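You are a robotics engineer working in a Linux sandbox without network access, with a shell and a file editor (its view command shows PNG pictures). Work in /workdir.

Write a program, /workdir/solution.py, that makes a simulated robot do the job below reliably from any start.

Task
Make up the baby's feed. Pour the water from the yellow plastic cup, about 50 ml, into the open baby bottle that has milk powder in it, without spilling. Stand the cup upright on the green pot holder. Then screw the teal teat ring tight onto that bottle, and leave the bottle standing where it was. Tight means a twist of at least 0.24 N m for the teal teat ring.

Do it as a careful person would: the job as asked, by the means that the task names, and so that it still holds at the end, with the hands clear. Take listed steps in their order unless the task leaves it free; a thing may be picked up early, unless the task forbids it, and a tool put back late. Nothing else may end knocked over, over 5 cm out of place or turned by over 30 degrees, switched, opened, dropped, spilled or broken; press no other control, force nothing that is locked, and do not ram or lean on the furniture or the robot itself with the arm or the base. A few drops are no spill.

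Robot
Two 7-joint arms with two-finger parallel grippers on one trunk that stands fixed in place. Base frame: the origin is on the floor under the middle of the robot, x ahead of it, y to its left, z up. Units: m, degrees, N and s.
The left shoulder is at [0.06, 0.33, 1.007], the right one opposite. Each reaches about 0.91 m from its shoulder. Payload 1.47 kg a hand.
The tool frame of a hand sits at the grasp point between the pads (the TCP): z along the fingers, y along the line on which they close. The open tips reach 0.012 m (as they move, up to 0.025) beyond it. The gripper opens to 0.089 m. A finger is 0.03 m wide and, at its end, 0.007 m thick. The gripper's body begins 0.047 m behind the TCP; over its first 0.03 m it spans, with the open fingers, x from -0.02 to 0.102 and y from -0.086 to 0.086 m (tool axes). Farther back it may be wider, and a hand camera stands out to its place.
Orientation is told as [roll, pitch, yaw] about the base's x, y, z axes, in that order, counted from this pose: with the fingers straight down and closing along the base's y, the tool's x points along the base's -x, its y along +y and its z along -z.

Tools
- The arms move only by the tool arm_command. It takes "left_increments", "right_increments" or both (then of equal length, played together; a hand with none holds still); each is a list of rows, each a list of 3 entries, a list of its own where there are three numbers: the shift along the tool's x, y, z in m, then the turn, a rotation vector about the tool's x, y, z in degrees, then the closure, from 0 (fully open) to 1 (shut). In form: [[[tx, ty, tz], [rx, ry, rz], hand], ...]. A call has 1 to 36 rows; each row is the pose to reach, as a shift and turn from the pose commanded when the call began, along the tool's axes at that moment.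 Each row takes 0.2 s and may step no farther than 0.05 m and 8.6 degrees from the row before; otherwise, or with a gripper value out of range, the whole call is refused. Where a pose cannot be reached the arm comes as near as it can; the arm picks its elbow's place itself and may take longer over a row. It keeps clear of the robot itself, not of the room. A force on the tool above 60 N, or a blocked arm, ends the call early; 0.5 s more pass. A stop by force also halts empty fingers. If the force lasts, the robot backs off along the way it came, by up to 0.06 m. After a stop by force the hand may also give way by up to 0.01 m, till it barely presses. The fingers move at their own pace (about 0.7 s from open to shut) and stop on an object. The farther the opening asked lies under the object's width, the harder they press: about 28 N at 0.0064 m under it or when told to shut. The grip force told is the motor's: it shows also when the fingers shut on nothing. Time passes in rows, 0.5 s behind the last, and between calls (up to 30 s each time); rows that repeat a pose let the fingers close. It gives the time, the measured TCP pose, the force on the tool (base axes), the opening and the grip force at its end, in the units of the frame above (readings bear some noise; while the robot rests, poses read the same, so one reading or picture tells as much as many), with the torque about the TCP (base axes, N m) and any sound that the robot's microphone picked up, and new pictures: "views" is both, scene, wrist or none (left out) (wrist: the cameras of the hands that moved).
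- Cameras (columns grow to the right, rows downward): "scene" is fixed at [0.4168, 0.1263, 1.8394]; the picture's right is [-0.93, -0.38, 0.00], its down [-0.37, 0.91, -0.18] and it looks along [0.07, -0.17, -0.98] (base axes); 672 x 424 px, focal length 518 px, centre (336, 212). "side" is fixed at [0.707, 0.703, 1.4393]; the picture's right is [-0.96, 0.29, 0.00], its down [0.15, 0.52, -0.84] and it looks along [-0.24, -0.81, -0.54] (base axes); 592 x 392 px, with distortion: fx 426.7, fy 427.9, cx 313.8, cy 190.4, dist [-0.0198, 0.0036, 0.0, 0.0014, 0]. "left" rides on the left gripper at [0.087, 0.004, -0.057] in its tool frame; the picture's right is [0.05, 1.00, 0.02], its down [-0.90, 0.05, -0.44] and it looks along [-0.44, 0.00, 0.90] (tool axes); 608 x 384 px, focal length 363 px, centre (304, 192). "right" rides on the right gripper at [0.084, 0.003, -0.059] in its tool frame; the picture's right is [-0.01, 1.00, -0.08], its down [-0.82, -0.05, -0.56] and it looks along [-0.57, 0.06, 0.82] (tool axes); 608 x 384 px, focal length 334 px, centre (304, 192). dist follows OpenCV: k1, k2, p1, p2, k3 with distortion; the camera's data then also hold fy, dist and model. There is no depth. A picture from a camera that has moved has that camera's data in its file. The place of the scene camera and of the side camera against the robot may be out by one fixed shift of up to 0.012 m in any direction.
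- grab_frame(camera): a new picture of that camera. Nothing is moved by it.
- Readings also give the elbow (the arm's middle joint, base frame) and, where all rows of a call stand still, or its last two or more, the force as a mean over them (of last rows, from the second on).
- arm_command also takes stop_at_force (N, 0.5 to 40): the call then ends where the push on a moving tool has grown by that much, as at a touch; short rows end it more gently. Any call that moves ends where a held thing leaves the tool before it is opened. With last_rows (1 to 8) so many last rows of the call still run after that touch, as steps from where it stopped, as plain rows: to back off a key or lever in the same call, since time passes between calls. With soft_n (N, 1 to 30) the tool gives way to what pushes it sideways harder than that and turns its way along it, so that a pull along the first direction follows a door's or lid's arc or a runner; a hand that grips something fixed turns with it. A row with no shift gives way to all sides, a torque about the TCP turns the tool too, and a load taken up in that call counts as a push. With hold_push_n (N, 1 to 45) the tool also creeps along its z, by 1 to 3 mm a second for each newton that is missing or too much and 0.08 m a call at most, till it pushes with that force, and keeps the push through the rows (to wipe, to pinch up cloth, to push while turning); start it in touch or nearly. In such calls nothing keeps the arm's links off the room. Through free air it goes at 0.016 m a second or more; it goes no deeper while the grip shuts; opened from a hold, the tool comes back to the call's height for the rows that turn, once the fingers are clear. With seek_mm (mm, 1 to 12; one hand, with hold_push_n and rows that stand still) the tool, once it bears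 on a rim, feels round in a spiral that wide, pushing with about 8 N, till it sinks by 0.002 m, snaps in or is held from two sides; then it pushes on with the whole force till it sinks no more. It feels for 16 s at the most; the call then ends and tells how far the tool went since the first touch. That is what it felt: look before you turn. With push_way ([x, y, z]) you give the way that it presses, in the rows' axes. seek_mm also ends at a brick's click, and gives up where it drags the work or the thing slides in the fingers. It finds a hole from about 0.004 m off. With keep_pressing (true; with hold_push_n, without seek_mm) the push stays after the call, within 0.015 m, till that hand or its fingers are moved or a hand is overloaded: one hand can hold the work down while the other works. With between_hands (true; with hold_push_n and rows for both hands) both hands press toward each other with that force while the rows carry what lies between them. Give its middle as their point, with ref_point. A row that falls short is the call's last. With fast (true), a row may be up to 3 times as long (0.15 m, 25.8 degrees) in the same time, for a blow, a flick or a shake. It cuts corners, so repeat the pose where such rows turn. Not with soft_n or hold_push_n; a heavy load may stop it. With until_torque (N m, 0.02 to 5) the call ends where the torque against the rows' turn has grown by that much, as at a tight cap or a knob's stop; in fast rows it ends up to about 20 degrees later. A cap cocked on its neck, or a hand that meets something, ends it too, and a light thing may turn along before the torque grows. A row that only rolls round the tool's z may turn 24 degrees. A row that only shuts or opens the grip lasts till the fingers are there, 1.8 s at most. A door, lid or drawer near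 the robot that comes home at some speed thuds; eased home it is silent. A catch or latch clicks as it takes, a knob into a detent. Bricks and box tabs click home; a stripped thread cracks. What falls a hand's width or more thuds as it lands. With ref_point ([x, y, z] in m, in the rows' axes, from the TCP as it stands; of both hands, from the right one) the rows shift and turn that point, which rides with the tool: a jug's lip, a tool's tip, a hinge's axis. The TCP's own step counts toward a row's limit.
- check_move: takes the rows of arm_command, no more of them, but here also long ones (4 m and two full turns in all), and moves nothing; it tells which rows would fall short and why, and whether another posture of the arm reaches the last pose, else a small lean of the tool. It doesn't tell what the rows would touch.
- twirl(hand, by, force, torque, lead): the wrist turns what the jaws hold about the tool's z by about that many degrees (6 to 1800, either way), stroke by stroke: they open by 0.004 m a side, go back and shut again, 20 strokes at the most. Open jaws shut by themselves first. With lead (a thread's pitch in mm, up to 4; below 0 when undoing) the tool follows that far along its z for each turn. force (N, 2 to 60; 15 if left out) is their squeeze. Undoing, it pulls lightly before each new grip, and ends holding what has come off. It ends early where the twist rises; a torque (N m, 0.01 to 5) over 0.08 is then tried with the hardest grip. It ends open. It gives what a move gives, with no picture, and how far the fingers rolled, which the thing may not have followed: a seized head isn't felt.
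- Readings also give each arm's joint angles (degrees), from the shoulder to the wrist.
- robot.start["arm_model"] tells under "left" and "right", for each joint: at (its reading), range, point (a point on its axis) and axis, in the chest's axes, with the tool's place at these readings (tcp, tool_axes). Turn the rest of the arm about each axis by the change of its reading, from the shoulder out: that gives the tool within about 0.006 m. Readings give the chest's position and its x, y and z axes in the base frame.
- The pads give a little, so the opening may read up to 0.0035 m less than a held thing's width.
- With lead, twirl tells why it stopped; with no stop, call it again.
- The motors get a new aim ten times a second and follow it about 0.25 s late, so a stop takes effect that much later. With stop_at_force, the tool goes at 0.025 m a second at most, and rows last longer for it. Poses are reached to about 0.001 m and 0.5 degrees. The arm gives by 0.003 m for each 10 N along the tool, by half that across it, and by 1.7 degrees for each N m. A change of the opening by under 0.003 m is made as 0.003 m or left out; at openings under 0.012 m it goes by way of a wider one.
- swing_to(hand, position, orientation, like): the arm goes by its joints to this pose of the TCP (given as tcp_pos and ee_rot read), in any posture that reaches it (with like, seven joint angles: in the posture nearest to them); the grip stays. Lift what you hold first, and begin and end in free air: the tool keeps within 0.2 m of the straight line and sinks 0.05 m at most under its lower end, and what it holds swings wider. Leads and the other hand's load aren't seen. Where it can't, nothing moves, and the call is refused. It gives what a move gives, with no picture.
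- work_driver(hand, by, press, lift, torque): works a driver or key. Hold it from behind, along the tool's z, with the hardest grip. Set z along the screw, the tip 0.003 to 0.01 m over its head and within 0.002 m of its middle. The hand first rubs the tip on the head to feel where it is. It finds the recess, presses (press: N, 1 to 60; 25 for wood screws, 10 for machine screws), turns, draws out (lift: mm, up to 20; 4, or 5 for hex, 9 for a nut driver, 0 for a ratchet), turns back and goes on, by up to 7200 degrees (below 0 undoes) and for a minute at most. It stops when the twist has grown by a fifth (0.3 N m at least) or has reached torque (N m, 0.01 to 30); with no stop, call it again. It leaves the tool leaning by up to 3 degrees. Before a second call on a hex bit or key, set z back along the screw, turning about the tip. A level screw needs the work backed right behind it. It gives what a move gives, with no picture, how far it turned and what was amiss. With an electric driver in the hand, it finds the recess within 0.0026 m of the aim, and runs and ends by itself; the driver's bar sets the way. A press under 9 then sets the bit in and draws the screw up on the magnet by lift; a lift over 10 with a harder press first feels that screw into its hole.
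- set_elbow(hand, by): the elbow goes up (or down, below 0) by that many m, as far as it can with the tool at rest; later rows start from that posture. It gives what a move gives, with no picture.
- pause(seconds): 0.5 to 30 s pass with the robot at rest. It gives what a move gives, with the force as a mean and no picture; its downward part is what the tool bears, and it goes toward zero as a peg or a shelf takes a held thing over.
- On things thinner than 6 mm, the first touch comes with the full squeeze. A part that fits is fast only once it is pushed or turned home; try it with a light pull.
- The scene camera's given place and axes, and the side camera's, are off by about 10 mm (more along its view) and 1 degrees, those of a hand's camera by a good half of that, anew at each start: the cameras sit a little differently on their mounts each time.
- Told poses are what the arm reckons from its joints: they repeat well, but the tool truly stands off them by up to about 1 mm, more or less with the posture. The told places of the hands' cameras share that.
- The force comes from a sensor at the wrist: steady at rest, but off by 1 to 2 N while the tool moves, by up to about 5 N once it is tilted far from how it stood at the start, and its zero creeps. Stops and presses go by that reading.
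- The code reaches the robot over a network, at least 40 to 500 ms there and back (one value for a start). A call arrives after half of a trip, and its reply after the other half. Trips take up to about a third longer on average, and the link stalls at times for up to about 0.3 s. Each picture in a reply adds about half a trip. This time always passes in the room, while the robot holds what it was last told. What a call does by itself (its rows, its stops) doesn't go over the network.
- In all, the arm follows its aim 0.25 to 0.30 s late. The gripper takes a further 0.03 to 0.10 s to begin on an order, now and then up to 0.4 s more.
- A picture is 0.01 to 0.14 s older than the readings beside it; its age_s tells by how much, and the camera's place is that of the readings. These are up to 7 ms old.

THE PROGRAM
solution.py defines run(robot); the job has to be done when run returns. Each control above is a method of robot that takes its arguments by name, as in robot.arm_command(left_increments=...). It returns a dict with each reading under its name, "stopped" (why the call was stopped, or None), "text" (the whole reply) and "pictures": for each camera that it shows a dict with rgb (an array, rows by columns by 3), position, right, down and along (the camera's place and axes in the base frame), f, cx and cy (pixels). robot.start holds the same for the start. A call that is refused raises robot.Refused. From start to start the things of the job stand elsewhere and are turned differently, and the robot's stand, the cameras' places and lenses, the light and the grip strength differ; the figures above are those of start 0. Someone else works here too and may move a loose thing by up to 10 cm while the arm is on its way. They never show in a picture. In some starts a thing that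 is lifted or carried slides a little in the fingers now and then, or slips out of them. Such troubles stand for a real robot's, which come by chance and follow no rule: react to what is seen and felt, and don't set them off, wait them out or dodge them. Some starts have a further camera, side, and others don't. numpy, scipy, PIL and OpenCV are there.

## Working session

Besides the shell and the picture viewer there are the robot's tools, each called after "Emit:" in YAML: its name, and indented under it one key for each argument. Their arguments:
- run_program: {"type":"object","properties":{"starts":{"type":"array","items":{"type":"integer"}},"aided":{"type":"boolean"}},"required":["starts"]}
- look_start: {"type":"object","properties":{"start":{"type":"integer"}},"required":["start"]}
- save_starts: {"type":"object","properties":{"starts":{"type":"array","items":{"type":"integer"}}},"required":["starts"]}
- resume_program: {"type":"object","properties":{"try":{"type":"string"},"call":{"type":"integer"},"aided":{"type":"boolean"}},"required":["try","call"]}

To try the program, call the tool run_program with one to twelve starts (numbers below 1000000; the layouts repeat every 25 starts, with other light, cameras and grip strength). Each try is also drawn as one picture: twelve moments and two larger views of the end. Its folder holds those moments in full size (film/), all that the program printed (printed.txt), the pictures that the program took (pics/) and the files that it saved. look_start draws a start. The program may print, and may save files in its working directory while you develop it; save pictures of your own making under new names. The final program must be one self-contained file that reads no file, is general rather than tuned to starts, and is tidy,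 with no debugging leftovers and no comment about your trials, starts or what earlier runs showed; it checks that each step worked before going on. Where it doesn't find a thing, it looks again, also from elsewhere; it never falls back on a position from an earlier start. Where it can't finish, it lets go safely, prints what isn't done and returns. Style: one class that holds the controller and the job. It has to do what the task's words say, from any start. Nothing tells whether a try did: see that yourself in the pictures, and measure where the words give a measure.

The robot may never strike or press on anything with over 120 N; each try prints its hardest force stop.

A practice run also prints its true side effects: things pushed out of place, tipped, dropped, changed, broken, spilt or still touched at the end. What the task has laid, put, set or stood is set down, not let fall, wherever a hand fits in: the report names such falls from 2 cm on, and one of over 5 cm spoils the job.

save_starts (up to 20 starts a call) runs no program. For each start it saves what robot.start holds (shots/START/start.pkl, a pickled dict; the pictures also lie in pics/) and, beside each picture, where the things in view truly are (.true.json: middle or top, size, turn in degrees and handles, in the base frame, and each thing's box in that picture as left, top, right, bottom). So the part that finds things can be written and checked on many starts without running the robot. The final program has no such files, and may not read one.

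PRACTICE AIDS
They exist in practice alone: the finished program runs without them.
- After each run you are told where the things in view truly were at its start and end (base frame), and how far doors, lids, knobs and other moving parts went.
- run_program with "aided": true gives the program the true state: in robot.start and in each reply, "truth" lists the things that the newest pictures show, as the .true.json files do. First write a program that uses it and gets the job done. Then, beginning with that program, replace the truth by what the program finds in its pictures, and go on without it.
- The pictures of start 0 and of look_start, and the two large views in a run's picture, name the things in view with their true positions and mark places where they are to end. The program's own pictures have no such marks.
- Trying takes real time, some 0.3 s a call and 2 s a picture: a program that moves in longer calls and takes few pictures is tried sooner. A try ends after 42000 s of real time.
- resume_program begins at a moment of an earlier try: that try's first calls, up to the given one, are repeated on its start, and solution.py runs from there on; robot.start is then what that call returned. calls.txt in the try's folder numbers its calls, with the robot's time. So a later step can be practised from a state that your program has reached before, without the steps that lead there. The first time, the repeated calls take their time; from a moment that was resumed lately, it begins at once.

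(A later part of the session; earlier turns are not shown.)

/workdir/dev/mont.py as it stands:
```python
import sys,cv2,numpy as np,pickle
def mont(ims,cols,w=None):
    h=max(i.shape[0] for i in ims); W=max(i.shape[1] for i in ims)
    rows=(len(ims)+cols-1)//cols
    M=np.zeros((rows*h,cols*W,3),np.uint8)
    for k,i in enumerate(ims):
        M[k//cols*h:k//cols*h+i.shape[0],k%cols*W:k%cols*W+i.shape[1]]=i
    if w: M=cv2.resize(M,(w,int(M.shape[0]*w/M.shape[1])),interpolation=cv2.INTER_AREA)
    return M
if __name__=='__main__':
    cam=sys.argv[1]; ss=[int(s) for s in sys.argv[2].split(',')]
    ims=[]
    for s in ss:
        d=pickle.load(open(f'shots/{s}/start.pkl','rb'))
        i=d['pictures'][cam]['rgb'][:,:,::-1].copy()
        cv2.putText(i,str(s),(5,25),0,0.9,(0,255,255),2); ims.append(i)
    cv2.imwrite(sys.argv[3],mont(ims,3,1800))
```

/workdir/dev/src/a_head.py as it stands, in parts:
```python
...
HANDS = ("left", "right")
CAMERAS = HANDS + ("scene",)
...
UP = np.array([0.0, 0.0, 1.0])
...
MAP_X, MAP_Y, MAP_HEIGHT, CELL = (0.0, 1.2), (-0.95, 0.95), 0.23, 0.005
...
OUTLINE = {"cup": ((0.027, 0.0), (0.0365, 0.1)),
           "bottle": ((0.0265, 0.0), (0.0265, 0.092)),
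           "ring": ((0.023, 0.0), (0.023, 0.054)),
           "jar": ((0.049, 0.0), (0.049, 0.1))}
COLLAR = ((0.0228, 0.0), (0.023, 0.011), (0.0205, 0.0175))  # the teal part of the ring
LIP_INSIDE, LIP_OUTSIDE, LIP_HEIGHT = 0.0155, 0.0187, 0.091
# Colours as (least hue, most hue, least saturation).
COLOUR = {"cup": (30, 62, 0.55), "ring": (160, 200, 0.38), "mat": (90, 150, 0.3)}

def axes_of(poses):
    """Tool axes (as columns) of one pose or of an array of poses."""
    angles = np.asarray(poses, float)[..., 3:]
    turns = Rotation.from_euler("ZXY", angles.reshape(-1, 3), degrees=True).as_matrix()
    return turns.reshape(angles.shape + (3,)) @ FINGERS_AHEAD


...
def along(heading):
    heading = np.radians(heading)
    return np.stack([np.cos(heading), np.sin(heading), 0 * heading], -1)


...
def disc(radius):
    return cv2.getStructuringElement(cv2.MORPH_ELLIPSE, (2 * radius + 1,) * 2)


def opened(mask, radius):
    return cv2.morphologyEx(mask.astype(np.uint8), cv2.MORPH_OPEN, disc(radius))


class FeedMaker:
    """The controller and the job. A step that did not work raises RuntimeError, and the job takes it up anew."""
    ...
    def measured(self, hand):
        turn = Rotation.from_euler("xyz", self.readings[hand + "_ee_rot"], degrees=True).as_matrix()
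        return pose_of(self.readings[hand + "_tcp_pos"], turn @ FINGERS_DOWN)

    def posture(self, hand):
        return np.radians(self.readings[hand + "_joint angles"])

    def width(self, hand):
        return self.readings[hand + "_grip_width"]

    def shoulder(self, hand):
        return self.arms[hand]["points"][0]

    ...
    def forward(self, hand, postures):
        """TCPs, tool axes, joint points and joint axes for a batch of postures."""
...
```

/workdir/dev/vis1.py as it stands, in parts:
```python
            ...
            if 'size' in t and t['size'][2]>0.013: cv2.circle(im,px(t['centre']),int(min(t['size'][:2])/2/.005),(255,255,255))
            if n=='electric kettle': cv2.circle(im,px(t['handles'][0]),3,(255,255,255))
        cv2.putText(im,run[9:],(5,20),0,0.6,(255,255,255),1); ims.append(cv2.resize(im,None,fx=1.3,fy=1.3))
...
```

```bash
cd /workdir/dev/src
cat > c_vision.py <<'E'
    # ---------------------------------------------------------------- pictures

    def look(self, camera, learn_cast=False):
        return self.view_of(camera, self.robot.grab_frame(camera=camera)["pictures"][camera], learn_cast)

    def view_of(self, camera, picture, learn_cast):
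        """A picture without its colour cast, with the camera's data and a mask of what the robot leaves in sight."""
        rgb, f, cx, cy = picture["rgb"], picture["f"], picture["cx"], picture["cy"]
        if picture.get("dist") is not None:
            lens = np.array([[f, 0, cx], [0, picture.get("fy", f), cy], [0, 0, 1.0]])
            rgb = cv2.undistort(rgb, lens, np.array(picture["dist"]), None, np.array([[f, 0, cx], [0, f, cy], lens[2]]))
        rgb = rgb.astype(np.float32)
        view = {"camera": camera, "origin": np.array(picture["position"]), "f": f, "centre": np.array([cx, cy]) - 0.5,
                "axes": np.stack([picture["right"], picture["down"], picture["along"]], 1),
                "light": np.log(rgb.mean(2) + 15)}
        view["clear"] = self.not_robot(view)
        smooth = cv2.GaussianBlur(rgb, (0, 0), 0.8) + 4
        if learn_cast:
            tints = np.log(smooth[view["clear"] > 0][::7])
            tints -= tints.mean(1, keepdims=True)
            cast = np.zeros(3)
            for radius in (0.3, 0.15, 0.1):
                cast = np.median(np.vstack([tints[np.linalg.norm(tints - cast, axis=1) < radius], cast]), 0)
            self.casts[camera].append(cast)
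        view["rgb"] = smooth / np.exp(np.median(self.casts[camera], 0)).astype(np.float32)
        view["hsv"] = cv2.cvtColor(view["rgb"], cv2.COLOR_RGB2HSV)
        return view

    def not_robot(self, view):
        clear, camera = np.ones(view["light"].shape, np.float32), view["camera"]
        if camera in HANDS:
            pose, half = self.measured(camera), self.width(camera) / 2
            finger = np.array(list(itertools.product((-0.02, 0.023), (half - 0.005, half + 0.022), (-0.03, 0.027))))
            for side in (1, -1):
                corners = self.project(view, finger * [1, side, 1] @ axes_of(pose).T + pose[:3])
                cv2.fillConvexPoly(clear, cv2.convexHull(corners.astype(np.int32)), 0)
        else:
            for hand in HANDS:
                centres, radii = self.body(hand, self.posture(hand), self.width(hand))
                sizes = view["f"] * radii / np.linalg.norm(centres[0] - view["origin"], axis=1)
                for (column, row), size in zip(self.project(view, centres[0]), sizes):
                    cv2.circle(clear, (int(column), int(row)), int(size) + 3, 0, -1)
        return clear

    def camera_pose(self, view, mount=None):
        correction = (mount or self.mount)[view["camera"]]
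        return (view["origin"] + view["axes"] @ correction[:3],
                view["axes"] @ Rotation.from_rotvec(correction[3:]).as_matrix())

    def project(self, view, points):
        origin, axes = self.camera_pose(view)
        seen = (np.asarray(points) - origin) @ axes
        return seen[..., :2] / np.maximum(seen[..., 2:], 1e-3) * view["f"] + view["centre"]

    def back_project(self, view, pixels, level, mount=None):
        origin, axes = self.camera_pose(view, mount)
        rays = (pixels - view["centre"]) / view["f"] @ axes[:, :2].T + axes[:, 2]
        return origin + rays * (level - origin[2]) / rays[..., 2:]

    def sample(self, view, image, points):
        """What an image of that view shows at a two-dimensional array of points; zero outside it."""
        pixels = self.project(view, points).astype(np.float32)
        return cv2.remap(image.astype(np.float32), pixels[..., 0], pixels[..., 1], cv2.INTER_LINEAR)

    @staticmethod
    def grid(cell, level, x_range=MAP_X, y_range=MAP_Y):
        x, y = np.meshgrid(np.arange(*x_range, cell), np.arange(*y_range, cell), indexing="ij")
        return np.stack([x, y, np.full_like(x, level)], -1)

    @staticmethod
    def coloured(view, name):
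        (least, most, saturation), hsv = COLOUR[name], view["hsv"]
        return (hsv[..., 0] > least) & (hsv[..., 0] < most) & (hsv[..., 1] > saturation) & (hsv[..., 2] > 35)

    def texture(self, view, grid, cell, usable):
        """The fine pattern of a view laid on a level grid, and where it is valid."""
        valid = self.sample(view, cv2.erode(view["clear"] * usable, np.ones((7, 7))), grid) > 0.99
        valid = valid.astype(np.float32)
        light = self.sample(view, view["light"], grid) * valid
        fine, broad = (cv2.GaussianBlur(light, (0, 0), sigma) / (cv2.GaussianBlur(valid, (0, 0), sigma) + 1e-6)
                       for sigma in (0.0012 / cell, 0.006 / cell))
        return np.tanh((fine - broad) / 0.05) * valid, valid

    # ---------------------------------------------------------------- the counter

    @staticmethod
    def peak(scores):
        """Offset of a clear correlation peak from the middle, in cells, or None."""
        row, column = np.unravel_index(scores.argmax(), scores.shape)
        if scores[row, column] < 0.55 or min(row, column) == 0 or max(row, column) == len(scores) - 1:
            return None
        near = scores[row - 1:row + 2, column - 1:column + 2]
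        slope = np.array([near[2, 1] - near[0, 1], near[1, 2] - near[1, 0]]) / 2
        mixed = (near[2, 2] + near[0, 0] - near[0, 2] - near[2, 0]) / 4
        curve = 2 * near[1, 1] * np.eye(2) - [[near[2, 1] + near[0, 1], mixed], [mixed, near[1, 2] + near[1, 0]]]
        flat, sharp = np.linalg.eigvalsh(curve)
        return np.array([row, column]) - len(scores) // 2 + np.linalg.solve(curve, slope) if flat > 0.3 * sharp else None

    def matches(self, views, cell, half, reach):
        """Pixels at which pairs of views show the same patches of the counter's pattern."""
        grid, edge, stride = self.grid(cell, self.top), half + reach, int(0.045 / cell)
        patterns, whole = [], []
        for view in views:
            pattern, valid = self.texture(view, grid, cell, view["hsv"][..., 1] < 0.22)
            patterns.append(pattern)
            whole.append(cv2.blur(valid, (2 * half + 1,) * 2)[edge:-edge:stride, edge:-edge:stride] > 0.97)
        for a, b in itertools.combinations(range(len(views)), 2):
            pairs = []
            for row, column in np.argwhere(whole[a] & whole[b]) * stride + edge:
                patch = patterns[a][row - half:row + half + 1, column - half:column + half + 1]
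                area = patterns[b][row - edge:row + edge + 1, column - edge:column + edge + 1]
                offset = self.peak(cv2.matchTemplate(area, patch, cv2.TM_CCOEFF_NORMED))
                if offset is not None:
                    pairs.append([grid[row, column], grid[row, column] + np.r_[offset * cell, 0]])
            if pairs:
                first, second = np.transpose(pairs, (1, 0, 2))
                yield views[a], self.project(views[a], first), views[b], self.project(views[b], second)

    def calibrate(self, views):
        """Find the counter's height and how each camera truly sits, so that all views agree on the pattern."""
        def disagreement(values, matches, spread):
            level, mount = values[0], dict(zip(CAMERAS, values[1:].reshape(3, 6)))
            gaps = [self.back_project(a, in_a, level, mount) - self.back_project(b, in_b, level, mount)
                    for a, in_a, b, in_b in matches]
            return np.r_[np.vstack(gaps)[:, :2].ravel(), values[1:] * spread / 0.02]

        for cell, half, reach, spread in ((0.003, 12, 16, 0.004), (0.0015, 16, 5, 0.0005)):
            matches = list(self.matches(views, cell, half, reach))
            if len(matches) < len(views):
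                raise RuntimeError("the views of the counter do not match")
            values = least_squares(disagreement, np.hstack([self.top] + [self.mount[camera] for camera in CAMERAS]),
                                   args=(matches, spread), loss="cauchy", f_scale=spread, max_nfev=25).x
            self.top, self.mount = values[0], dict(zip(CAMERAS, values[1:].reshape(3, 6)))

    def surface_masks(self, views, grid, cell, counter):
        """For each view, the cells of a level grid at which it shows the same pattern as the other views."""
        def blur(image, sigma=0.007):
            return cv2.GaussianBlur(image, (0, 0), sigma / cell)

        most_saturation = 0.22 if counter else 2
        layers = [self.texture(view, grid, cell, view["hsv"][..., 1] < most_saturation) for view in views]
        valid = np.array([layer[1] for layer in layers])
        if counter:
            bright = [self.sample(view, view["light"], grid) > np.median(view["light"]) + 0.5 for view in views]
            valid *= cv2.dilate(opened((bright * valid).sum(0) > 0.7 * valid.sum(0), 4), disc(3)) == 0
        patterns = np.array([pattern / np.sqrt(blur(pattern ** 2, 0.004) + 1e-3) for pattern, _ in layers]) * valid
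        agreement = valid.copy()
        for _ in range(2):
            weighted = patterns * np.clip(agreement, 0.1, 1) ** 2
            total = weighted.sum(0)
            for index, pattern in enumerate(patterns):
                rest = (total - weighted[index]) * valid[index]
                agreement[index] = blur(pattern * rest) / np.sqrt(blur(pattern ** 2) * blur(rest ** 2) + 1e-4)
        masks = []
        for agreed in agreement * valid > 0.6:
            _, labels, stats, _ = cv2.connectedComponentsWithStats(opened(agreed, 3))
            large = stats[:, cv2.CC_STAT_AREA] * cell ** 2 > (0.08 if counter else 0.06) ** 2
            masks.append((large[labels] & (labels > 0)).astype(np.uint8))
        return masks

    def map_obstacles(self, views):
        """Space is free where some view looks through it on the counter or on a flat thing; the rest is in the way."""
        heights, cells = np.arange(0, MAP_HEIGHT, 0.01) + 0.005, self.grid(CELL, self.top)[..., :2]
        free = np.zeros((len(heights),) + cells.shape[:2], np.uint8)
        for level in (MAT_HEIGHT, 0):
            masks = self.surface_masks(views, self.grid(CELL / 2, self.top + level), CELL / 2, level == 0)
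            for view, mask in zip(views, masks):
                origin = self.camera_pose(view)[0]
                for index in np.flatnonzero(heights > level):
                    stretch = (origin[2] - self.top - level) / (origin[2] - self.top - heights[index])
                    at = ((origin[:2] + (cells - origin[:2]) * stretch - cells[0, 0]) * 2 / CELL).astype(np.float32)
                    free[index] |= cv2.remap(mask, at[..., 1], at[..., 0], cv2.INTER_NEAREST)
        labels, _ = ndimage.label(np.any(masks, 0)[::2, ::2])
        bare = cells[labels == 1 + np.argmax(np.bincount(labels.ravel())[1:])]
        normals = along(np.arange(-70, 70, 0.5))[:, :2]
        depths = normals @ bare.T
        edges = np.percentile(depths, 0.3, axis=1)
        front = np.argmax((depths < edges[:, None] + 0.02).sum(1))
        self.from_edge = cells @ normals[front] - edges[front]

        for name in OUTLINE:
            free[:, np.linalg.norm(cells - self.place[name][:2], axis=-1) < OUTLINE[name][1][0] + 0.022] = 1
        solid = np.zeros((len(heights) + 12,) + cells.shape[:2], bool)
        support = (self.from_edge > 0.03).astype(np.uint8)
        for index in range(len(heights)):
            support = opened(support & (free[index] == 0) & (self.from_edge > 0), 1)
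            solid[:index + 2] |= support > 0
            support = cv2.dilate(support, disc(1))
        self.distances = ndimage.distance_transform_edt(~solid, (0.01, CELL, CELL)).astype(np.float32)

    # ---------------------------------------------------------------- finding things

    def votes(self, views, images, grid):
        """Mean of one image per view over the views that show each point of a grid."""
        clear = [self.sample(view, view["clear"], grid) for view in views]
        total = sum(self.sample(view, image, grid) * weight for view, image, weight in zip(views, images, clear))
        return total / (sum(clear) + 0.05 * len(views))

    def blob(self, views, images, heights, inner, outer):
        """The best place and score for a mark that fills a radius at these heights and ends within a wider one."""
        def spread(radius):
            return disc(int(radius / CELL)).astype(np.float32)

        core, surround = spread(inner), spread(outer + 3 * CELL) - np.pad(spread(outer), 3)
        scores = []
        for height in heights:
            votes = self.votes(views, images, self.grid(CELL, self.top + height))
            scores.append(cv2.filter2D(votes, -1, core / core.sum()) - cv2.filter2D(votes, -1, surround / surround.sum()))
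        scores = np.min(scores, 0)
        return self.grid(CELL, self.top).reshape(-1, 3)[scores.argmax()], scores.max()

    @staticmethod
    def circles(outline, count=72):
        return np.vstack([radius * along(np.arange(count) * 360 / count) + height * UP for radius, height in outline])

    def silhouette(self, view, name, points):
        """Ways in the picture and how far the coloured patch near the points reaches along those that aren't cut."""
        expected = np.zeros(view["light"].shape, np.uint8)
        hull = cv2.convexHull(np.clip(self.project(view, points), -5000, 5000).astype(np.int32))
        cv2.fillConvexPoly(expected, hull, 1)
        labels = cv2.connectedComponents(opened(self.coloured(view, name), 1))[1]
        overlap = np.bincount(labels[(expected > 0) & (view["clear"] > 0)], minlength=2)
        if overlap[1:].max() < max(60, 0.25 * overlap.sum()):
            return np.zeros((0, 2)), np.zeros(0)
        patch = (labels == 1 + overlap[1:].argmax()).astype(np.uint8)
        chroma = view["hsv"][..., 1] * view["hsv"][..., 2]
        patch &= chroma > 0.5 * cv2.dilate(chroma * patch, disc(3))
        corners = cv2.convexHull(cv2.findNonZero(patch))[:, 0]
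        ways = along(np.arange(0, 360, 10.0))[:, :2]
        farthest = corners[np.argmax(corners @ ways.T, 0)]
        whole = cv2.erode(view["clear"], disc(4), borderValue=0)[farthest[:, 1], farthest[:, 0]] > 0
        return ways[whole], (farthest * ways).sum(1)[whole] + 0.15

    def fit_outline(self, views, name, model, priors):
        """Values for which the points model(values) have the thing's outline in the views, or None."""
        def misfit(values):
            points = model(values)
            return np.hstack([((self.project(view, points) @ ways.T).max(0) - reach) / pixels
                              for view, pixels, ways, reach in outlines] + [values / priors])

        values = np.zeros(len(priors))
        for _ in range(2):
            points = model(values)
            outlines = [(view, 0.5 + 0.0004 * view["f"] / np.linalg.norm(points.mean(0) - view["origin"]),
                         *self.silhouette(view, name, points)) for view in views]
            if sum(len(outline[3]) for outline in outlines) < 6:
                return None
            fit = least_squares(misfit, values, loss="soft_l1", x_scale=priors)
            values = fit.x
        self.quality = np.median(np.abs(fit.fun[:-len(priors)]))
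        return values if self.quality < 1.5 else None

    def fit_standing(self, views, name, near):
        points = self.circles(COLLAR if name == "ring" else OUTLINE[name]) + near
        shift = self.fit_outline(views, name, lambda values: points + np.r_[values, 0], np.array([0.05, 0.05]))
        return None if shift is None else near + np.r_[shift, 0]

    def lip_scores(self, views, feet):
        """How well the views show the white lip of a bottle that stands on each of these feet."""
        total, count = 0, 0.05 * len(views)
        for view in views:
            rings = [feet[:, None] + self.circles([(radius, LIP_HEIGHT)], 24)
                     for radius in (LIP_INSIDE - 0.002, (LIP_INSIDE + LIP_OUTSIDE) / 2, LIP_OUTSIDE + 0.002)]
            white = np.log(view["rgb"].min(2) + 15)
            inside, lip, outside = (self.sample(view, white, ring) for ring in rings)
            clear = self.sample(view, cv2.erode(view["clear"], disc(5), borderValue=0), rings[1])
            total += (clear * (np.tanh((lip - inside) / 0.3) + np.tanh((lip - outside) / 0.3)) / 2).mean(1)
            count += clear.mean(1)
        return total / np.maximum(count, 0.8)

    def fit_bottle(self, views, near, reach=0.02):
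        """The open bottle's place within reach of a guess, and its score."""
        for cell, reach in ((0.001, reach), (0.0002, 0.002)):
            feet = (near + self.grid(cell, 0, (-reach, reach), (-reach, reach))).reshape(-1, 3)
            scores = self.lip_scores(views, feet)
            near = feet[scores > scores.max() - 0.002].mean(0) if cell < 0.001 else feet[scores.argmax()]
        return near, scores.max()

E
cat > ../tv.py <<'E'
import sys,pickle,glob,types,time; sys.path.insert(0,'dev')
from mont import mont
import numpy as np
np.set_printoptions(precision=1,suppress=True,linewidth=220)
exec(''.join(open(f).read() for f in sorted(glob.glob('dev/src/*.py'))))
MAT_HEIGHT=0.012
if not hasattr(FeedMaker,'body'): FeedMaker.body=lambda s,h,q,w:(s.forward(h,q)[2],np.full(7,.08))
NAMES={'cup':'plastic cup','bottle':'baby bottle','ring':'teal teat ring','jar':'milk powder jar','mat':'pot holder'}
def foot(t): return np.array([*t['centre'][:2],t['foot_top_z'][0]])
def load(run,n=None):
    S=[p for p in pickle.load(open(run+'/shots.pkl','rb')) if p['cam']!='side'][:n]; T,start=pickle.load(open(run+'/truth.pkl','rb'))
    f=FeedMaker(types.SimpleNamespace(start=start)); V=[]
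    for p in S: f.readings=p['read']; V.append(f.view_of(p['cam'],p,True))
    try: f.top,f.mount=pickle.load(open(run+'/cal.pkl','rb'))
    except FileNotFoundError: f.calibrate(V); pickle.dump((f.top,f.mount),open(run+'/cal.pkl','wb'))
    f.T=T; f.true={k:foot(T[n]) for k,n in NAMES.items()}
    return f,V
RUNS=sorted(glob.glob('runs/015_*'))+[f'runs/012_start{i}' for i in(13,17,18,20)]
E
cd /workdir; cat > /tmp/t.py <<'E'
import sys; sys.path.insert(0,'dev')
from tv import *
for run in RUNS:
    t=time.time(); f,V=load(run); out=[run[14:],'%.0fs'%(time.time()-t),'top%.1f'%((f.top-f.true['cup'][2])*1e3),'cast',np.array([np.abs(np.array(f.casts[h])-np.median(f.casts[h],0)).max()*100 for h in HANDS])]
    for n,hs,a,b in(('cup',(0.03,0.08),0.025,0.06),('ring',(0.008,),0.02,0.03)):
        p,sc=f.blob(V,[f.coloured(v,n) for v in V],hs,a,b); q=f.fit_standing(V,n,p)
        out+=[n,'%.2f'%sc,None if q is None else (q-f.true[n])[:2]*1e3,'%.2f'%f.quality]
    q,sc=f.fit_bottle(V,np.r_[f.true['bottle'][:2]+0.007,f.top]); out+=['bot',(q-f.true['bottle'])[:2]*1e3,'%.2f'%sc]
    print(*out)
E
python /tmp/t.py
```

```text
1000 5s top0.8 cast [2.6 1.9] cup 0.59 [-0.2 -0.9] 0.66 ring 0.38 [-0.3 -1. ] 0.61 bot [ 0.5 -0.9] 0.64
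1001 7s top-0.4 cast [1.6 1.4] cup 0.52 [-1.2 -0.7] 1.09 ring 0.45 [-0.6 -1.2] 0.76 bot [-1.1 -1.7] 0.61
1002 5s top-0.1 cast [12.6  2.1] cup 0.46 [0.1 1.1] 0.75 ring 0.39 [0.6 0.3] 0.69 bot [0.4 0.1] 0.67
1003 5s top0.1 cast [0.6 1. ] cup 0.51 [0.6 0.6] 0.71 ring 0.45 [-0.   1.1] 0.67 bot [-0.5  0.5] 0.64
1004 7s top-0.7 cast [0.9 0.7] cup 0.31 None 1.62 ring 0.44 [-0.8 -0.5] 0.93 bot [-0.5 -0.7] 0.45
1005 6s top0.7 cast [0.7 1.1] cup 0.45 [-0.3  1.4] 1.08 ring 0.33 [-0.3  0.7] 1.39 bot [-0.3  0.3] 0.59
1006 4s top-0.5 cast [1.3 1.3] cup 0.53 [ 0.5 -0.8] 1.01 ring 0.47 [ 0.5 -1.1] 0.57 bot [ 0.7 -0.2] 0.60
1007 6s top1.3 cast [1.3 1.2] cup 0.49 [ 0.5 -0.1] 0.65 ring 0.46 [-0.5  0.3] 0.64 bot [0.1 0.3] 0.58
1008 6s top-0.2 cast [10.4  1.3] cup 0.51 [-0.2 -0.1] 0.79 ring 0.44 [-0.4 -0.7] 0.84 bot [-0.5 -0.5] 0.62
1009 5s top-1.1 cast [1.6 1. ] cup 0.52 [ 0.4 -0.3] 1.01 ring 0.44 [-0.4 -0.1] 0.60 bot [ 0.3 -1. ] 0.65
1010 6s top0.6 cast [1.1 1.8] cup 0.50 [ 0.1 -0.4] 1.04 ring 0.39 [ 0.5 -1.5] 0.95 bot [ 1.  -0.4] 0.52
1024 4s top0.3 cast [2.9 8.6] cup 0.57 [-0.3  0.1] 1.27 ring 0.44 [-0.2  0. ] 0.71 bot [0.3 0.5] 0.62
13 0s top0.7 cast [0.5 0.7] cup 0.50 [0.9 0.3] 0.67 ring 0.42 [-0.7 -0.8] 0.60 bot [-0.5 -0.1] 0.55
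17 0s top1.0 cast [0.7 1. ] cup 0.46 [ 1.  -0.3] 0.79 ring 0.45 [ 0.  -0.2] 0.35 bot [ 0.9 -0.5] 0.61
18 0s top1.4 cast [2.1 1.4] cup 0.54 [2.7 1.1] 0.75 ring 0.63 [2.2 0.2] 0.91 bot [ 2.5 -0.4] 0.58
20 0s top0.3 cast [1.4 1.3] cup 0.51 [-0.1 -0.7] 0.95 ring 0.48 [-0.2 -1.2] 0.47 bot [-0.1 -0.7] 0.56
```

```bash
cd /workdir; cat > /tmp/t.py <<'E'
import sys; sys.path.insert(0,'dev')
from tv import *
ims=[]
for run in RUNS:
    f,V=load(run); out=[run[14:]]
    for n in('cup','ring'):
      for cam in CAMERAS:
        px=[]
        for v in V:
            if v['camera']!=cam: continue
            pts=f.circles(COLLAR if n=='ring' else OUTLINE[n])+f.true[n]; m=np.zeros(v['light'].shape,np.uint8)
            hull=cv2.convexHull(np.clip(f.project(v,pts),-5000,5000).astype(np.float32)); cv2.fillConvexPoly(m,hull.astype(np.int32),1); m=cv2.erode(m,disc(2))*(v['clear']>0)
            px.append(v['hsv'][m>0])
            if run[14:] in('1004','1005') and m.sum()>600 and len(px)<4:
                c=hull[:,0].mean(0); k=180/np.ptp(hull[:,0],axis=0).max(); M=np.array([[k,0,110-k*c[0]],[0,k,110-k*c[1]]])
                im=cv2.warpAffine(np.clip(v['rgb'],0,255).astype(np.uint8)[:,:,::-1],M,(220,220)); mk=cv2.warpAffine(f.coloured(v,n).astype(np.uint8),M,(220,220),flags=cv2.INTER_NEAREST)
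                cv2.drawContours(im,cv2.findContours(mk,cv2.RETR_LIST,1)[0],-1,(255,0,0)); cv2.polylines(im,[((hull[:,0]*k+M[:,2])*16).astype(np.int32)],True,(0,0,255),1,8,4); ims.append(im)
        px=np.vstack(px); px=px[px[:,1]>0.25]
        if len(px): out+=[np.r_[np.percentile(px[:,0],[5,95]),np.percentile(px[:,1],[15,50])*100].astype(int)]
    print(*out)
cv2.imwrite('dev/m1.png',mont(ims,7))
E
python /tmp/t.py
```

```text
1000 [36 45 67 72] [31 44 56 74] [32 43 44 59] [ 40 174  40  57] [ 30 172  33  52] [154 171  33  44]
1001 [33 43 56 73] [38 48 55 66] [34 45 34 63] [ 33 165  29  52] [ 36 172  26  43] [162 173  32  48]
1002 [27 38 49 72] [26 40 52 69] [34 43 50 70] [ 27 170  26  51] [162 171  37  49] [163 177  34  45]
1003 [37 41 67 71] [33 43 52 66] [30 44 45 70] [163 172  39  51] [167 174  37  47] [159 173  30  43]
1004 [30 42 53 70] [36 43 46 66] [26 42 38 63] [177 183  40  50] [176 181  33  45] [168 174  31  42]
1005 [27 38 59 70] [24 39 40 62] [34 45 34 60] [ 25 169  29  45] [164 172  33  42] [167 174  32  43]
1006 [35 40 65 70] [36 44 66 75] [25 40 36 62] [172 181  36  52] [181 186  44  54] [174 181  34  48]
1007 [28 41 57 70] [24 38 47 73] [33 44 31 55] [166 176  33  46] [ 25 172  40  56] [165 176  35  49]
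1008 [34 48 57 67] [34 46 55 70] [36 45 50 70] [153 166  37  47] [160 171  36  48] [161 174  36  51]
1009 [31 41 63 69] [30 41 55 64] [30 41 32 54] [164 178  42  51] [167 176  35  46] [166 180  31  41]
1010 [27 38 58 70] [24 38 51 72] [25 35 40 52] [ 28 174  27  48] [ 25 173  26  46] [ 28 171  26  35]
1024 [33 43 65 70] [38 46 59 67] [31 45 39 60] [162 175  43  53] [169 178  35  46] [166 177  31  42]
13 [28 41 56 75] [38 42 68 72] [31 44 39 70] [169 176  37  46] [171 177  36  44] [163 172  34  50]
17 [29 42 58 71] [22 39 53 74] [26 39 39 51] [175 182  40  49] [167 180  38  54] [171 180  30  40]
18 [41 46 64 73] [30 43 49 75] [31 42 37 64] [164 173  46  51] [154 166  45  59] [156 167  35  48]
20 [34 39 71 74] [28 42 47 75] [30 42 43 62] [159 175  40  54] [167 178  38  53] [167 179  32  44]
```

View /workdir/dev/m1.png

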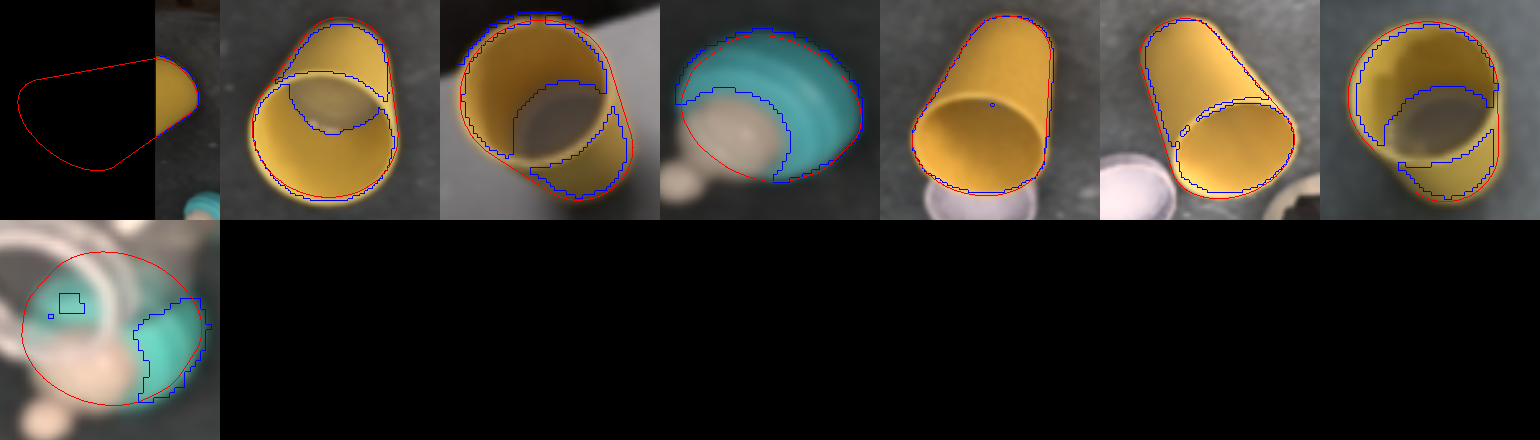

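```bash
cd /workdir; cat > dev/ed.py <<'E'
import re,glob
def sub(old,new,count=1):
    hits=[f for f in glob.glob('/workdir/dev/src/*.py') if old in open(f).read()]
    assert len(hits)==1,(len(hits),old); t=open(hits[0]).read(); assert count==0 or t.count(old)==count,(t.count(old),old)
    open(hits[0],'w').write(t.replace(old,new))
def method(name,new):
    "replace method name by the text new"
    for f in glob.glob('/workdir/dev/src/*.py'):
        t=open(f).read(); m=re.search(r'^(    @staticmethod\n)?    def %s\(.*?(?=^    (?:def |@|# --)|^\S|\Z)'%name,t,re.S|re.M)
        if m: open(f,'w').write(t[:m.start()]+(new.strip('\n')+'\n\n' if new else '')+t[m.end():]); return
    raise KeyError(name)
E
cat > /tmp/e.py <<'E'
import sys; sys.path.insert(0,'dev')
from ed import *
sub('''# Colours as (least hue, most hue, least saturation).
COLOUR = {"cup": (30, 62, 0.55), "ring": (160, 200, 0.38), "mat": (90, 150, 0.3)}''','''TEAT = ((0.017, 0.018), (0.016, 0.03), (0.008, 0.056))
MAT_HEIGHT = 0.012
# Colours as (least hue, most hue, least saturation).
COLOUR = {"cup": (20, 62, 0.52), "ring": (145, 205, 0.3), "mat": (85, 148, 0.27)}''')
sub('''        if camera in HANDS:
            pose, half = self.measured(camera), self.width(camera) / 2
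            finger = np.array(list(itertools.product((-0.02, 0.023), (half - 0.005, half + 0.022), (-0.03, 0.027))))
            for side in (1, -1):
                corners = self.project(view, finger * [1, side, 1] @ axes_of(pose).T + pose[:3])
                cv2.fillConvexPoly(clear, cv2.convexHull(corners.astype(np.int32)), 0)
        else:
''','''        if camera in HANDS and self.holder("cup") != camera:
            pose, half = self.measured(camera), self.width(camera) / 2
            finger = np.array(list(itertools.product((-0.02, 0.023), (half - 0.003, half + 0.022), (-0.03, 0.027))))
            for side in (1, -1):
                clear *= 1 - self.covered(view, finger * [1, side, 1] @ axes_of(pose).T + pose[:3])
        if camera not in HANDS:
''')
sub('''    def sample(self''','''    def covered(self, view, points):
        """Mask of the convex body that these points span."""
        hull = cv2.convexHull(np.clip(self.project(view, points), -5000, 5000).round().astype(np.int32))
        return cv2.fillConvexPoly(np.zeros(view["light"].shape, np.uint8), hull, 1)

    def sample(self''')
method('coloured','''
    @staticmethod
    def coloured(view, name, strictness=1.0):
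        (least, most, saturation), hsv = COLOUR[name], view["hsv"]
        return cv2.inRange(hsv, (least, saturation * strictness, 30), (most, 1, 999)) > 0
''')
method('circles','''
    @staticmethod
    def circles(outline, foot=0.0, axis=UP, count=72):
        """Points on a body of revolution that stands on a foot, along an axis."""
        first = np.cross(axis, np.eye(3)[np.argmin(np.abs(axis))])
        first /= np.linalg.norm(first)
        spokes = along(np.arange(count) * 360 / count) @ [first, np.cross(axis, first), axis]
        return np.vstack([radius * spokes + height * axis for radius, height in outline]) + foot
''')
method('silhouette','''
    def silhouette(self, view, name, foot, axis, slack):
        """Ways in the picture, and how far the thing's colour reaches along them, where nothing cuts its outline."""
        (low_radius, low), *_, (high_radius, high) = COLLAR if name == "ring" else OUTLINE[name]
        widened = ((low_radius + slack, low - slack), (high_radius + slack, high + slack))
        region = self.covered(view, self.circles(widened, foot, axis)) * view["clear"]
        if name == "ring":
            region *= 1 - self.covered(view, self.circles(TEAT, foot, axis))
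        chroma = view["hsv"][..., 1] * view["hsv"][..., 2] * region * self.coloured(view, name, 0.5)
        patch = opened(chroma > np.maximum(0.45 * cv2.dilate(chroma, disc(3)), 0.12 * chroma.max()), 2)
        if patch.sum() < max(60, 0.15 * region.sum()):
            return np.zeros((0, 2)), np.zeros(0)
        corners = cv2.convexHull(cv2.findNonZero(patch))[:, 0]
        ways = along(np.arange(0, 360, 10.0))[:, :2]
        farthest = corners[np.argmax(corners @ ways.T, 0)]
        whole = cv2.erode(region, disc(3), borderValue=0)[farthest[:, 1], farthest[:, 0]] > 0
        return ways[whole], (farthest * ways).sum(1)[whole]
''')
method('fit_outline','''
    def fit_outline(self, views, name, stance, priors):
        """Values for which the foot and axis stance(values) give the thing's outline in the views, or None."""
        def misfit(values):
            foot, axis = stance(values)
            points = self.circles(COLLAR if name == "ring" else OUTLINE[name], foot, axis)
            return np.hstack([((self.project(view, points) @ ways.T).max(0) - reach) / tolerance
                              for view, (ways, reach), tolerance in zip(views, outlines, tolerances)] + [values / priors])

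        values = np.zeros(len(priors))
        tolerances = [0.5 + 0.0004 * view["f"] / np.linalg.norm(stance(values)[0] - view["origin"]) for view in views]
        for slack in (0.015, 0.007):
            outlines = [self.silhouette(view, name, *stance(values), slack) for view in views]
            if sum(len(reach) for _, reach in outlines) < 6:
                return None
            fit = least_squares(misfit, values, loss="cauchy" if slack < 0.01 else "soft_l1", x_scale=priors)
            values = fit.x
        self.quality = np.median(np.abs(fit.fun[:-len(priors)]))
        return values if self.quality < 2 else None
''')
method('fit_standing','''
    def fit_standing(self, views, name, near):
        shift = self.fit_outline(views, name, lambda values: (near + np.r_[values, 0], UP), np.array([0.05, 0.05]))
        return None if shift is None else near + np.r_[shift, 0]
''')
sub('self.circles([(radius, LIP_HEIGHT)], 24)','self.circles([(radius, LIP_HEIGHT)], count=24)')
sub('''    def shoulder(self''','''    def holder(self, name):
        return next((hand for hand, load in self.held.items() if load["name"] == name), None)

    def shoulder(self''')
E
python /tmp/e.py; cat > /tmp/t.py <<'E'
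import sys; sys.path.insert(0,'dev')
from tv import *
ims=[]
for run in RUNS:
    f,V=load(run); out=[run[14:]]
    for n,hs,a,b in(('cup',(0.04,0.08),0.025,0.06),('ring',(0.008,),0.02,0.03)):
        p,sc=f.blob(V,[f.coloured(v,n) for v in V],hs,a,b); q=f.fit_standing(V,n,p)
        out+=[n,'%.2f'%sc,None if q is None else (q-f.true[n])[:2]*1e3,'%.2f'%f.quality]
    def col(c,r,z):
        px=np.vstack([f.sample(v,v['hsv']/[1,1,np.median(v['hsv'][...,2])],f.circles([(r,z)],c)[None])[0] for v in V]); px=px[px[:,2]>0.5]
        return (np.percentile(px,[20,80],axis=0).T.ravel()*[1,1,100,100,10,10]).astype(int)
    out+=['jar',col(f.true['jar'],.02,.045),'bot',col(f.true['bottle'],.012,.012),'lid',col(foot(f.T['jar lid']),.02,.003),'mat',col(f.true['mat'],.05,.012)]
    if 'chopping board' in f.T: out+=['board',col(foot(f.T['chopping board']),.09,.012)]
    print(*out)
E
python /tmp/t.py
```

```text
1000 cup 0.67 [-0.2 -0.4] 1.07 ring 0.42 [-0.4 -1.2] 0.82 jar [36 41 19 23 29 39] bot [36 41 19 23 28 35] lid [311 340   5   6  25  30] mat [115 120  41  47  16  19] board [34 36 34 40 24 28]
1001 cup 0.57 [-0.2 -0.6] 1.20 ring 0.52 [-1.1 -0.9] 0.83 jar [37 44 22 29 30 38] bot [40 46 23 30 26 35] lid [11 24  6  8 22 30] mat [103 111  44  55  16  19] board [32 32 42 48 25 29]
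1002 cup 0.49 [-0.1  1.4] 1.14 ring 0.45 [0.4 0.3] 0.67 jar [30 38 20 26 25 33] bot [30 35 19 26 24 34] lid [262 342   5   6  22  31] mat [101 114  41  48  14  19] board [28 33 30 41 22 29]
1003 cup 0.55 [ 0.7 -0. ] 1.12 ring 0.52 [-0.2  1.1] 0.67 jar [24 36 15 21 32 41] bot [28 37 14 23 27 38] lid [274 285   7   8  29  36] mat [111 117  38  48  18  24]
1004 cup 0.35 [ 0.6 -0.7] 1.58 ring 0.52 [-1.3 -0.3] 0.87 jar [35 40 13 23 27 34] bot [36 43 13 20 27 37] lid [264 277   5   8  24  30] mat [121 126  33  44  14  18] board [30 32 31 39 24 30]
1005 cup 0.49 [-1.1  1. ] 0.96 ring 0.44 [-0.4  0.9] 0.82 jar [20 34 13 24 25 32] bot [21 35 14 24 26 32] lid [324 343   7   8  22  29] mat [102 110  36  46  14  17] board [28 30 35 43 25 28]
1006 cup 0.59 [ 0.2 -0.5] 1.03 ring 0.52 [ 0.6 -1.1] 0.83 jar [28 34 15 23 30 36] bot [31 34 18 21 28 32] lid [281 300   8   9  26  32] mat [113 122  33  40  15  19] board [26 27 33 39 26 29]
1007 cup 0.52 [ 0.  -0.3] 1.09 ring 0.53 [-0.6  0.2] 0.88 jar [29 34 19 25 26 32] bot [30 35 22 24 24 33] lid [295 310   6   7  20  27] mat [111 117  39  45  14  17] board [30 33 32 38 21 25]
1008 cup 0.57 [ 0.1 -0.4] 1.14 ring 0.51 [-0.8 -1. ] 0.69 jar [40 55 12 23 27 35] bot [42 54 13 22 23 34] lid [ 14 338   2   5  23  30] mat [107 114  41  48  14  18] board [33 41 27 40 22 31]
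1009 cup 0.55 [ 0.  -0.5] 0.90 ring 0.50 [-0.4  0.2] 0.83 jar [31 37 14 22 24 32] bot [34 40 15 21 24 35] lid [272 316   3   4  21  30] mat [110 117  36  46  14  22] board [34 36 36 43 23 26]
1010 cup 0.52 [-0.2 -0.9] 1.40 ring 0.47 [-0.2 -1.3] 1.08 jar [28 34 22 29 27 33] bot [30 36 24 27 26 33] lid [283 346   7   9  22  30] mat [107 116  36  44  14  20] board [29 31 36 41 24 30]
1024 cup 0.59 [0.  0.3] 1.08 ring 0.53 [-0.3  0.1] 0.60 jar [37 42 14 22 25 35] bot [38 44 14 21 23 33] lid [283 335   4   5  29  37] mat [116 124  37  43  14  20] board [31 33 29 37 24 27]
13 cup 0.56 [0.7 1.3] 0.82 ring 0.50 [-0.8 -0.6] 0.60 jar [25 28 17 24 26 34] bot [25 30 18 23 24 33] lid [288 298   8   8  22  27] mat [115 121  36  43  15  17]
17 cup 0.52 [ 0.4 -0.1] 1.30 ring 0.52 [ 0.1 -0.1] 0.49 jar [29 34 15 21 31 36] bot [34 39 13 19 28 32] lid [277 301   6   8  27  32] mat [113 120  38  43  16  20] board [30 32 33 40 27 35]
18 cup 0.58 [2.7 1.1] 0.91 ring 0.65 [ 1.8 -0.5] 0.87 jar [41 49 17 25 28 36] bot [43 49 19 22 25 30] lid [228 254   3   5  21  30] mat [115 121  38  45  18  20] board [32 38 32 38 24 28]
20 cup 0.56 [-0.4 -0.7] 1.07 ring 0.53 [-0.3 -1. ] 0.55 jar [27 33 15 22 25 34] bot [29 36 15 21 23 35] lid [270 290   6   7  20  28] mat [111 118  46  53  14  17]
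```

```bash
cd /workdir; cat > /tmp/e.py <<'E'
import sys; sys.path.insert(0,'dev')
from ed import *
sub('''# Colours as (least hue, most hue, least saturation).
COLOUR = {"cup": (20, 62, 0.52), "ring": (145, 205, 0.3), "mat": (85, 148, 0.27)}''','''# Colours as (least hue, most hue, least saturation, most saturation, least brightness).
COLOUR = {"cup": (20, 62, 0.5, 1, 30), "ring": (145, 205, 0.3, 1, 30), "mat": (85, 145, 0.24, 1, 30),
          "jar": (12, 65, 0.1, 0.32, 120), "bottle": (12, 65, 0.08, 0.34, 110)}
# Marks as (heights at which the colour shows, radius that it fills, radius at which it has ended).
MARK = {"cup": ((0.05, 0.085), 0.03, 0.06), "ring": ((0.008,), 0.02, 0.03),
        "jar": ((0.025, 0.045), 0.035, 0.06), "bottle": ((0.012,), 0.015, 0.03)}''')
method('coloured','''
    @staticmethod
    def coloured(view, name, strictness=1.0):
        least, most, pale, deep, brightness = COLOUR[name]
        return cv2.inRange(view["hsv"], (least, pale * strictness, brightness), (most, deep, 999)) > 0
''')
method('blob','''
    def marks(self, views, name, level, count):
        """The places at which the views best agree on a patch of the thing's colour and size."""
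        heights, inner, outer = MARK[name]
        core, gap = disc(round(inner / CELL)), round(outer / CELL)
        surround = disc(gap + 3) - np.pad(disc(gap), 3)
        masks = [self.coloured(view, name) for view in views]
        layers = [self.votes(views, masks, self.grid(CELL, level + height)) for height in heights]
        scores = np.min([cv2.filter2D(votes, -1, core / core.sum()) - cv2.filter2D(votes, -1, surround / surround.sum())
                         for votes in layers], 0)
        cells = self.grid(CELL, level)
        for _ in range(count):
            row, column = np.unravel_index(scores.argmax(), scores.shape)
            self.score = scores[row, column]
            if scores[row, column] < 0.22:
                return
            yield cells[row, column]
            cv2.circle(scores, (int(column), int(row)), gap, 0, -1)
''')
open('dev/src/c_vision.py','a').write('''    def fit_mat(self, views):
        """The middle of the square pot holder's top, or None."""
        grid = self.grid(CELL / 2, self.top + MAT_HEIGHT)
        green = opened(self.votes(views, [self.coloured(view, "mat") for view in views], grid) > 0.35, 5)
        outlines = cv2.findContours(green, cv2.RETR_EXTERNAL, cv2.CHAIN_APPROX_SIMPLE)[0]
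        if not outlines:
            return None
        (column, row), sides, _ = cv2.minAreaRect(max(outlines, key=cv2.contourArea))
        square = min(sides) * CELL / 2 > 0.12 and max(sides) < 1.15 * min(sides)
        return grid[0, 0] + np.array([row, column, 0]) * CELL / 2 if square else None

    def find(self, views, name):
        """Where the views show a thing standing, or None."""
        if name == "mat":
            return self.fit_mat(views)
        if name == "jar":
            return next(self.marks(views, name, self.top, 1), None)
        if name == "bottle":
            fits = [self.fit_bottle(views, near, 0.012) for near in self.marks(views, name, self.top, 5)]
            place, score = max(fits, key=lambda fit: fit[1], default=(None, 0))
            self.score = np.array(sorted(fit[1] * 100 for fit in fits)[-2:])
            return place if score > 0.3 else None
        fits = (self.fit_standing(views, name, near) for near in self.marks(views, name, self.top, 3))
        return next((place for place in fits if place is not None), None)

''')
E
python /tmp/e.py; cat > /tmp/t.py <<'E'
import sys; sys.path.insert(0,'dev')
from tv import *
ims=[]
for run in RUNS:
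    f,V=load(run); out=[run[14:]]; t=time.time()
    for n in NAMES:
        q=f.place[n]=f.find(V,n); out+=[n,f.score if n=='bottle' else '%.2f'%f.score,None if q is None else round(np.linalg.norm((q-f.true[n])[:2])*1e3)]
    out+=['scene:']
    for n in NAMES:
        q=f.find([v for v in V if v['camera']=='scene'],n); out+=[None if q is None else round(np.linalg.norm((q-f.true[n])[:2])*1e3)]
    t1=time.time(); f.map_obstacles(V); print(*out,'%.0f %.0fs'%(t1-t,time.time()-t1))
    pickle.dump((f.place,f.distances,f.from_edge),open(run+'/map.pkl','wb'))
    H=(f.distances==0).sum(0); im=cv2.applyColorMap((H/25*255).astype(np.uint8),cv2.COLORMAP_TURBO); im[(f.from_edge<0)&(H==0)]=90
    for n,t in f.T.items():
        px=lambda c:(int((c[1]+0.95)/.005),int((c[0])/.005))
        if 'size' in t and t['size'][2]>0.013: cv2.circle(im,px(t['centre']),int(min(t['size'][:2])/2/.005),(255,255,255))
        if n=='electric kettle': cv2.circle(im,px(t['handles'][0]),3,(255,255,255))
    cv2.putText(im,run[14:],(5,20),0,0.6,(255,255,255),1); ims.append(cv2.resize(im,None,fx=1.25,fy=1.25))
cv2.imwrite('dev/m1.png',mont(ims,4))
E
cp /tmp/t.py dev/tmap.py; python /tmp/t.py
```

```text
1000 cup 0.70 0 bottle [ 6.1 63.9] 1 ring 0.42 1 jar 0.81 4 mat 0.81 7 scene: 1 1 None 7 6 4 3s
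1001 cup 0.63 1 bottle [ 7.  60.1] 2 ring 0.52 1 jar 0.69 8 mat 0.69 4 scene: 2 1 None 8 3 4 3s
1002 cup 0.60 1 bottle [ 6.4 66.9] 0 ring 0.45 0 jar 0.76 7 mat 0.76 8 scene: 2 1 None 9 11 4 3s
1003 cup 0.60 1 bottle [ 3.2 63.7] 1 ring 0.52 1 jar 0.77 7 mat 0.77 10 scene: 1 1 None 12 8 4 3s
1004 cup 0.41 1 bottle [ 8.1 45.2] 1 ring 0.52 1 jar 0.81 6 mat 0.81 6 scene: 3 None None 12 4 4 4s
1005 cup 0.57 2 bottle [ 3.3 58.8] 0 ring 0.44 1 jar 0.71 13 mat 0.71 9 scene: 2 1 None 12 14 4 4s
1006 cup 0.66 1 bottle [ 8.3 60.4] 1 ring 0.52 1 jar 0.84 2 mat 0.84 5 scene: 1 1 None 7 9 4 4s
1007 cup 0.58 0 bottle [ 3.9 58.4] 0 ring 0.53 1 jar 0.80 3 mat 0.80 1 scene: 0 1 None 15 1 4 4s
1008 cup 0.65 0 bottle [ 3.4 62.1] 1 ring 0.51 1 jar 0.69 11 mat 0.69 5 scene: 0 1 None 10 3 4 4s
1009 cup 0.58 0 bottle [ 7.2 65.3] 1 ring 0.50 0 jar 0.84 5 mat 0.84 4 scene: 839 1 None 5 1 4 4s
1010 cup 0.60 1 bottle [ 5.1 51.5] 1 ring 0.47 1 jar 0.78 7 mat 0.78 3 scene: 858 None None 8 2 4 4s
1024 cup 0.65 0 bottle [ 6.4 61.9] 1 ring 0.53 0 jar 0.76 11 mat 0.76 2 scene: 0 0 None 14 2 4 4s
13 cup 0.60 1 bottle [ 6.  55.4] 1 ring 0.50 1 jar 0.86 8 mat 0.86 5 scene: 1 1 None 22 4 3 3s
17 cup 0.55 0 bottle [ 5.4 61.1] 1 ring 0.52 0 jar 0.85 4 mat 0.85 5 scene: 1 0 None 4 5 3 2s
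18 cup 0.66 3 bottle [ 8.9 58.5] 3 ring 0.65 2 jar 0.86 9 mat 0.86 5 scene: 2 2 None 9 4 3 3s
20 cup 0.62 1 bottle [ 3.2 57.1] 1 ring 0.53 1 jar 0.85 3 mat 0.85 7 scene: 0 None None 375 6 3 3s
```

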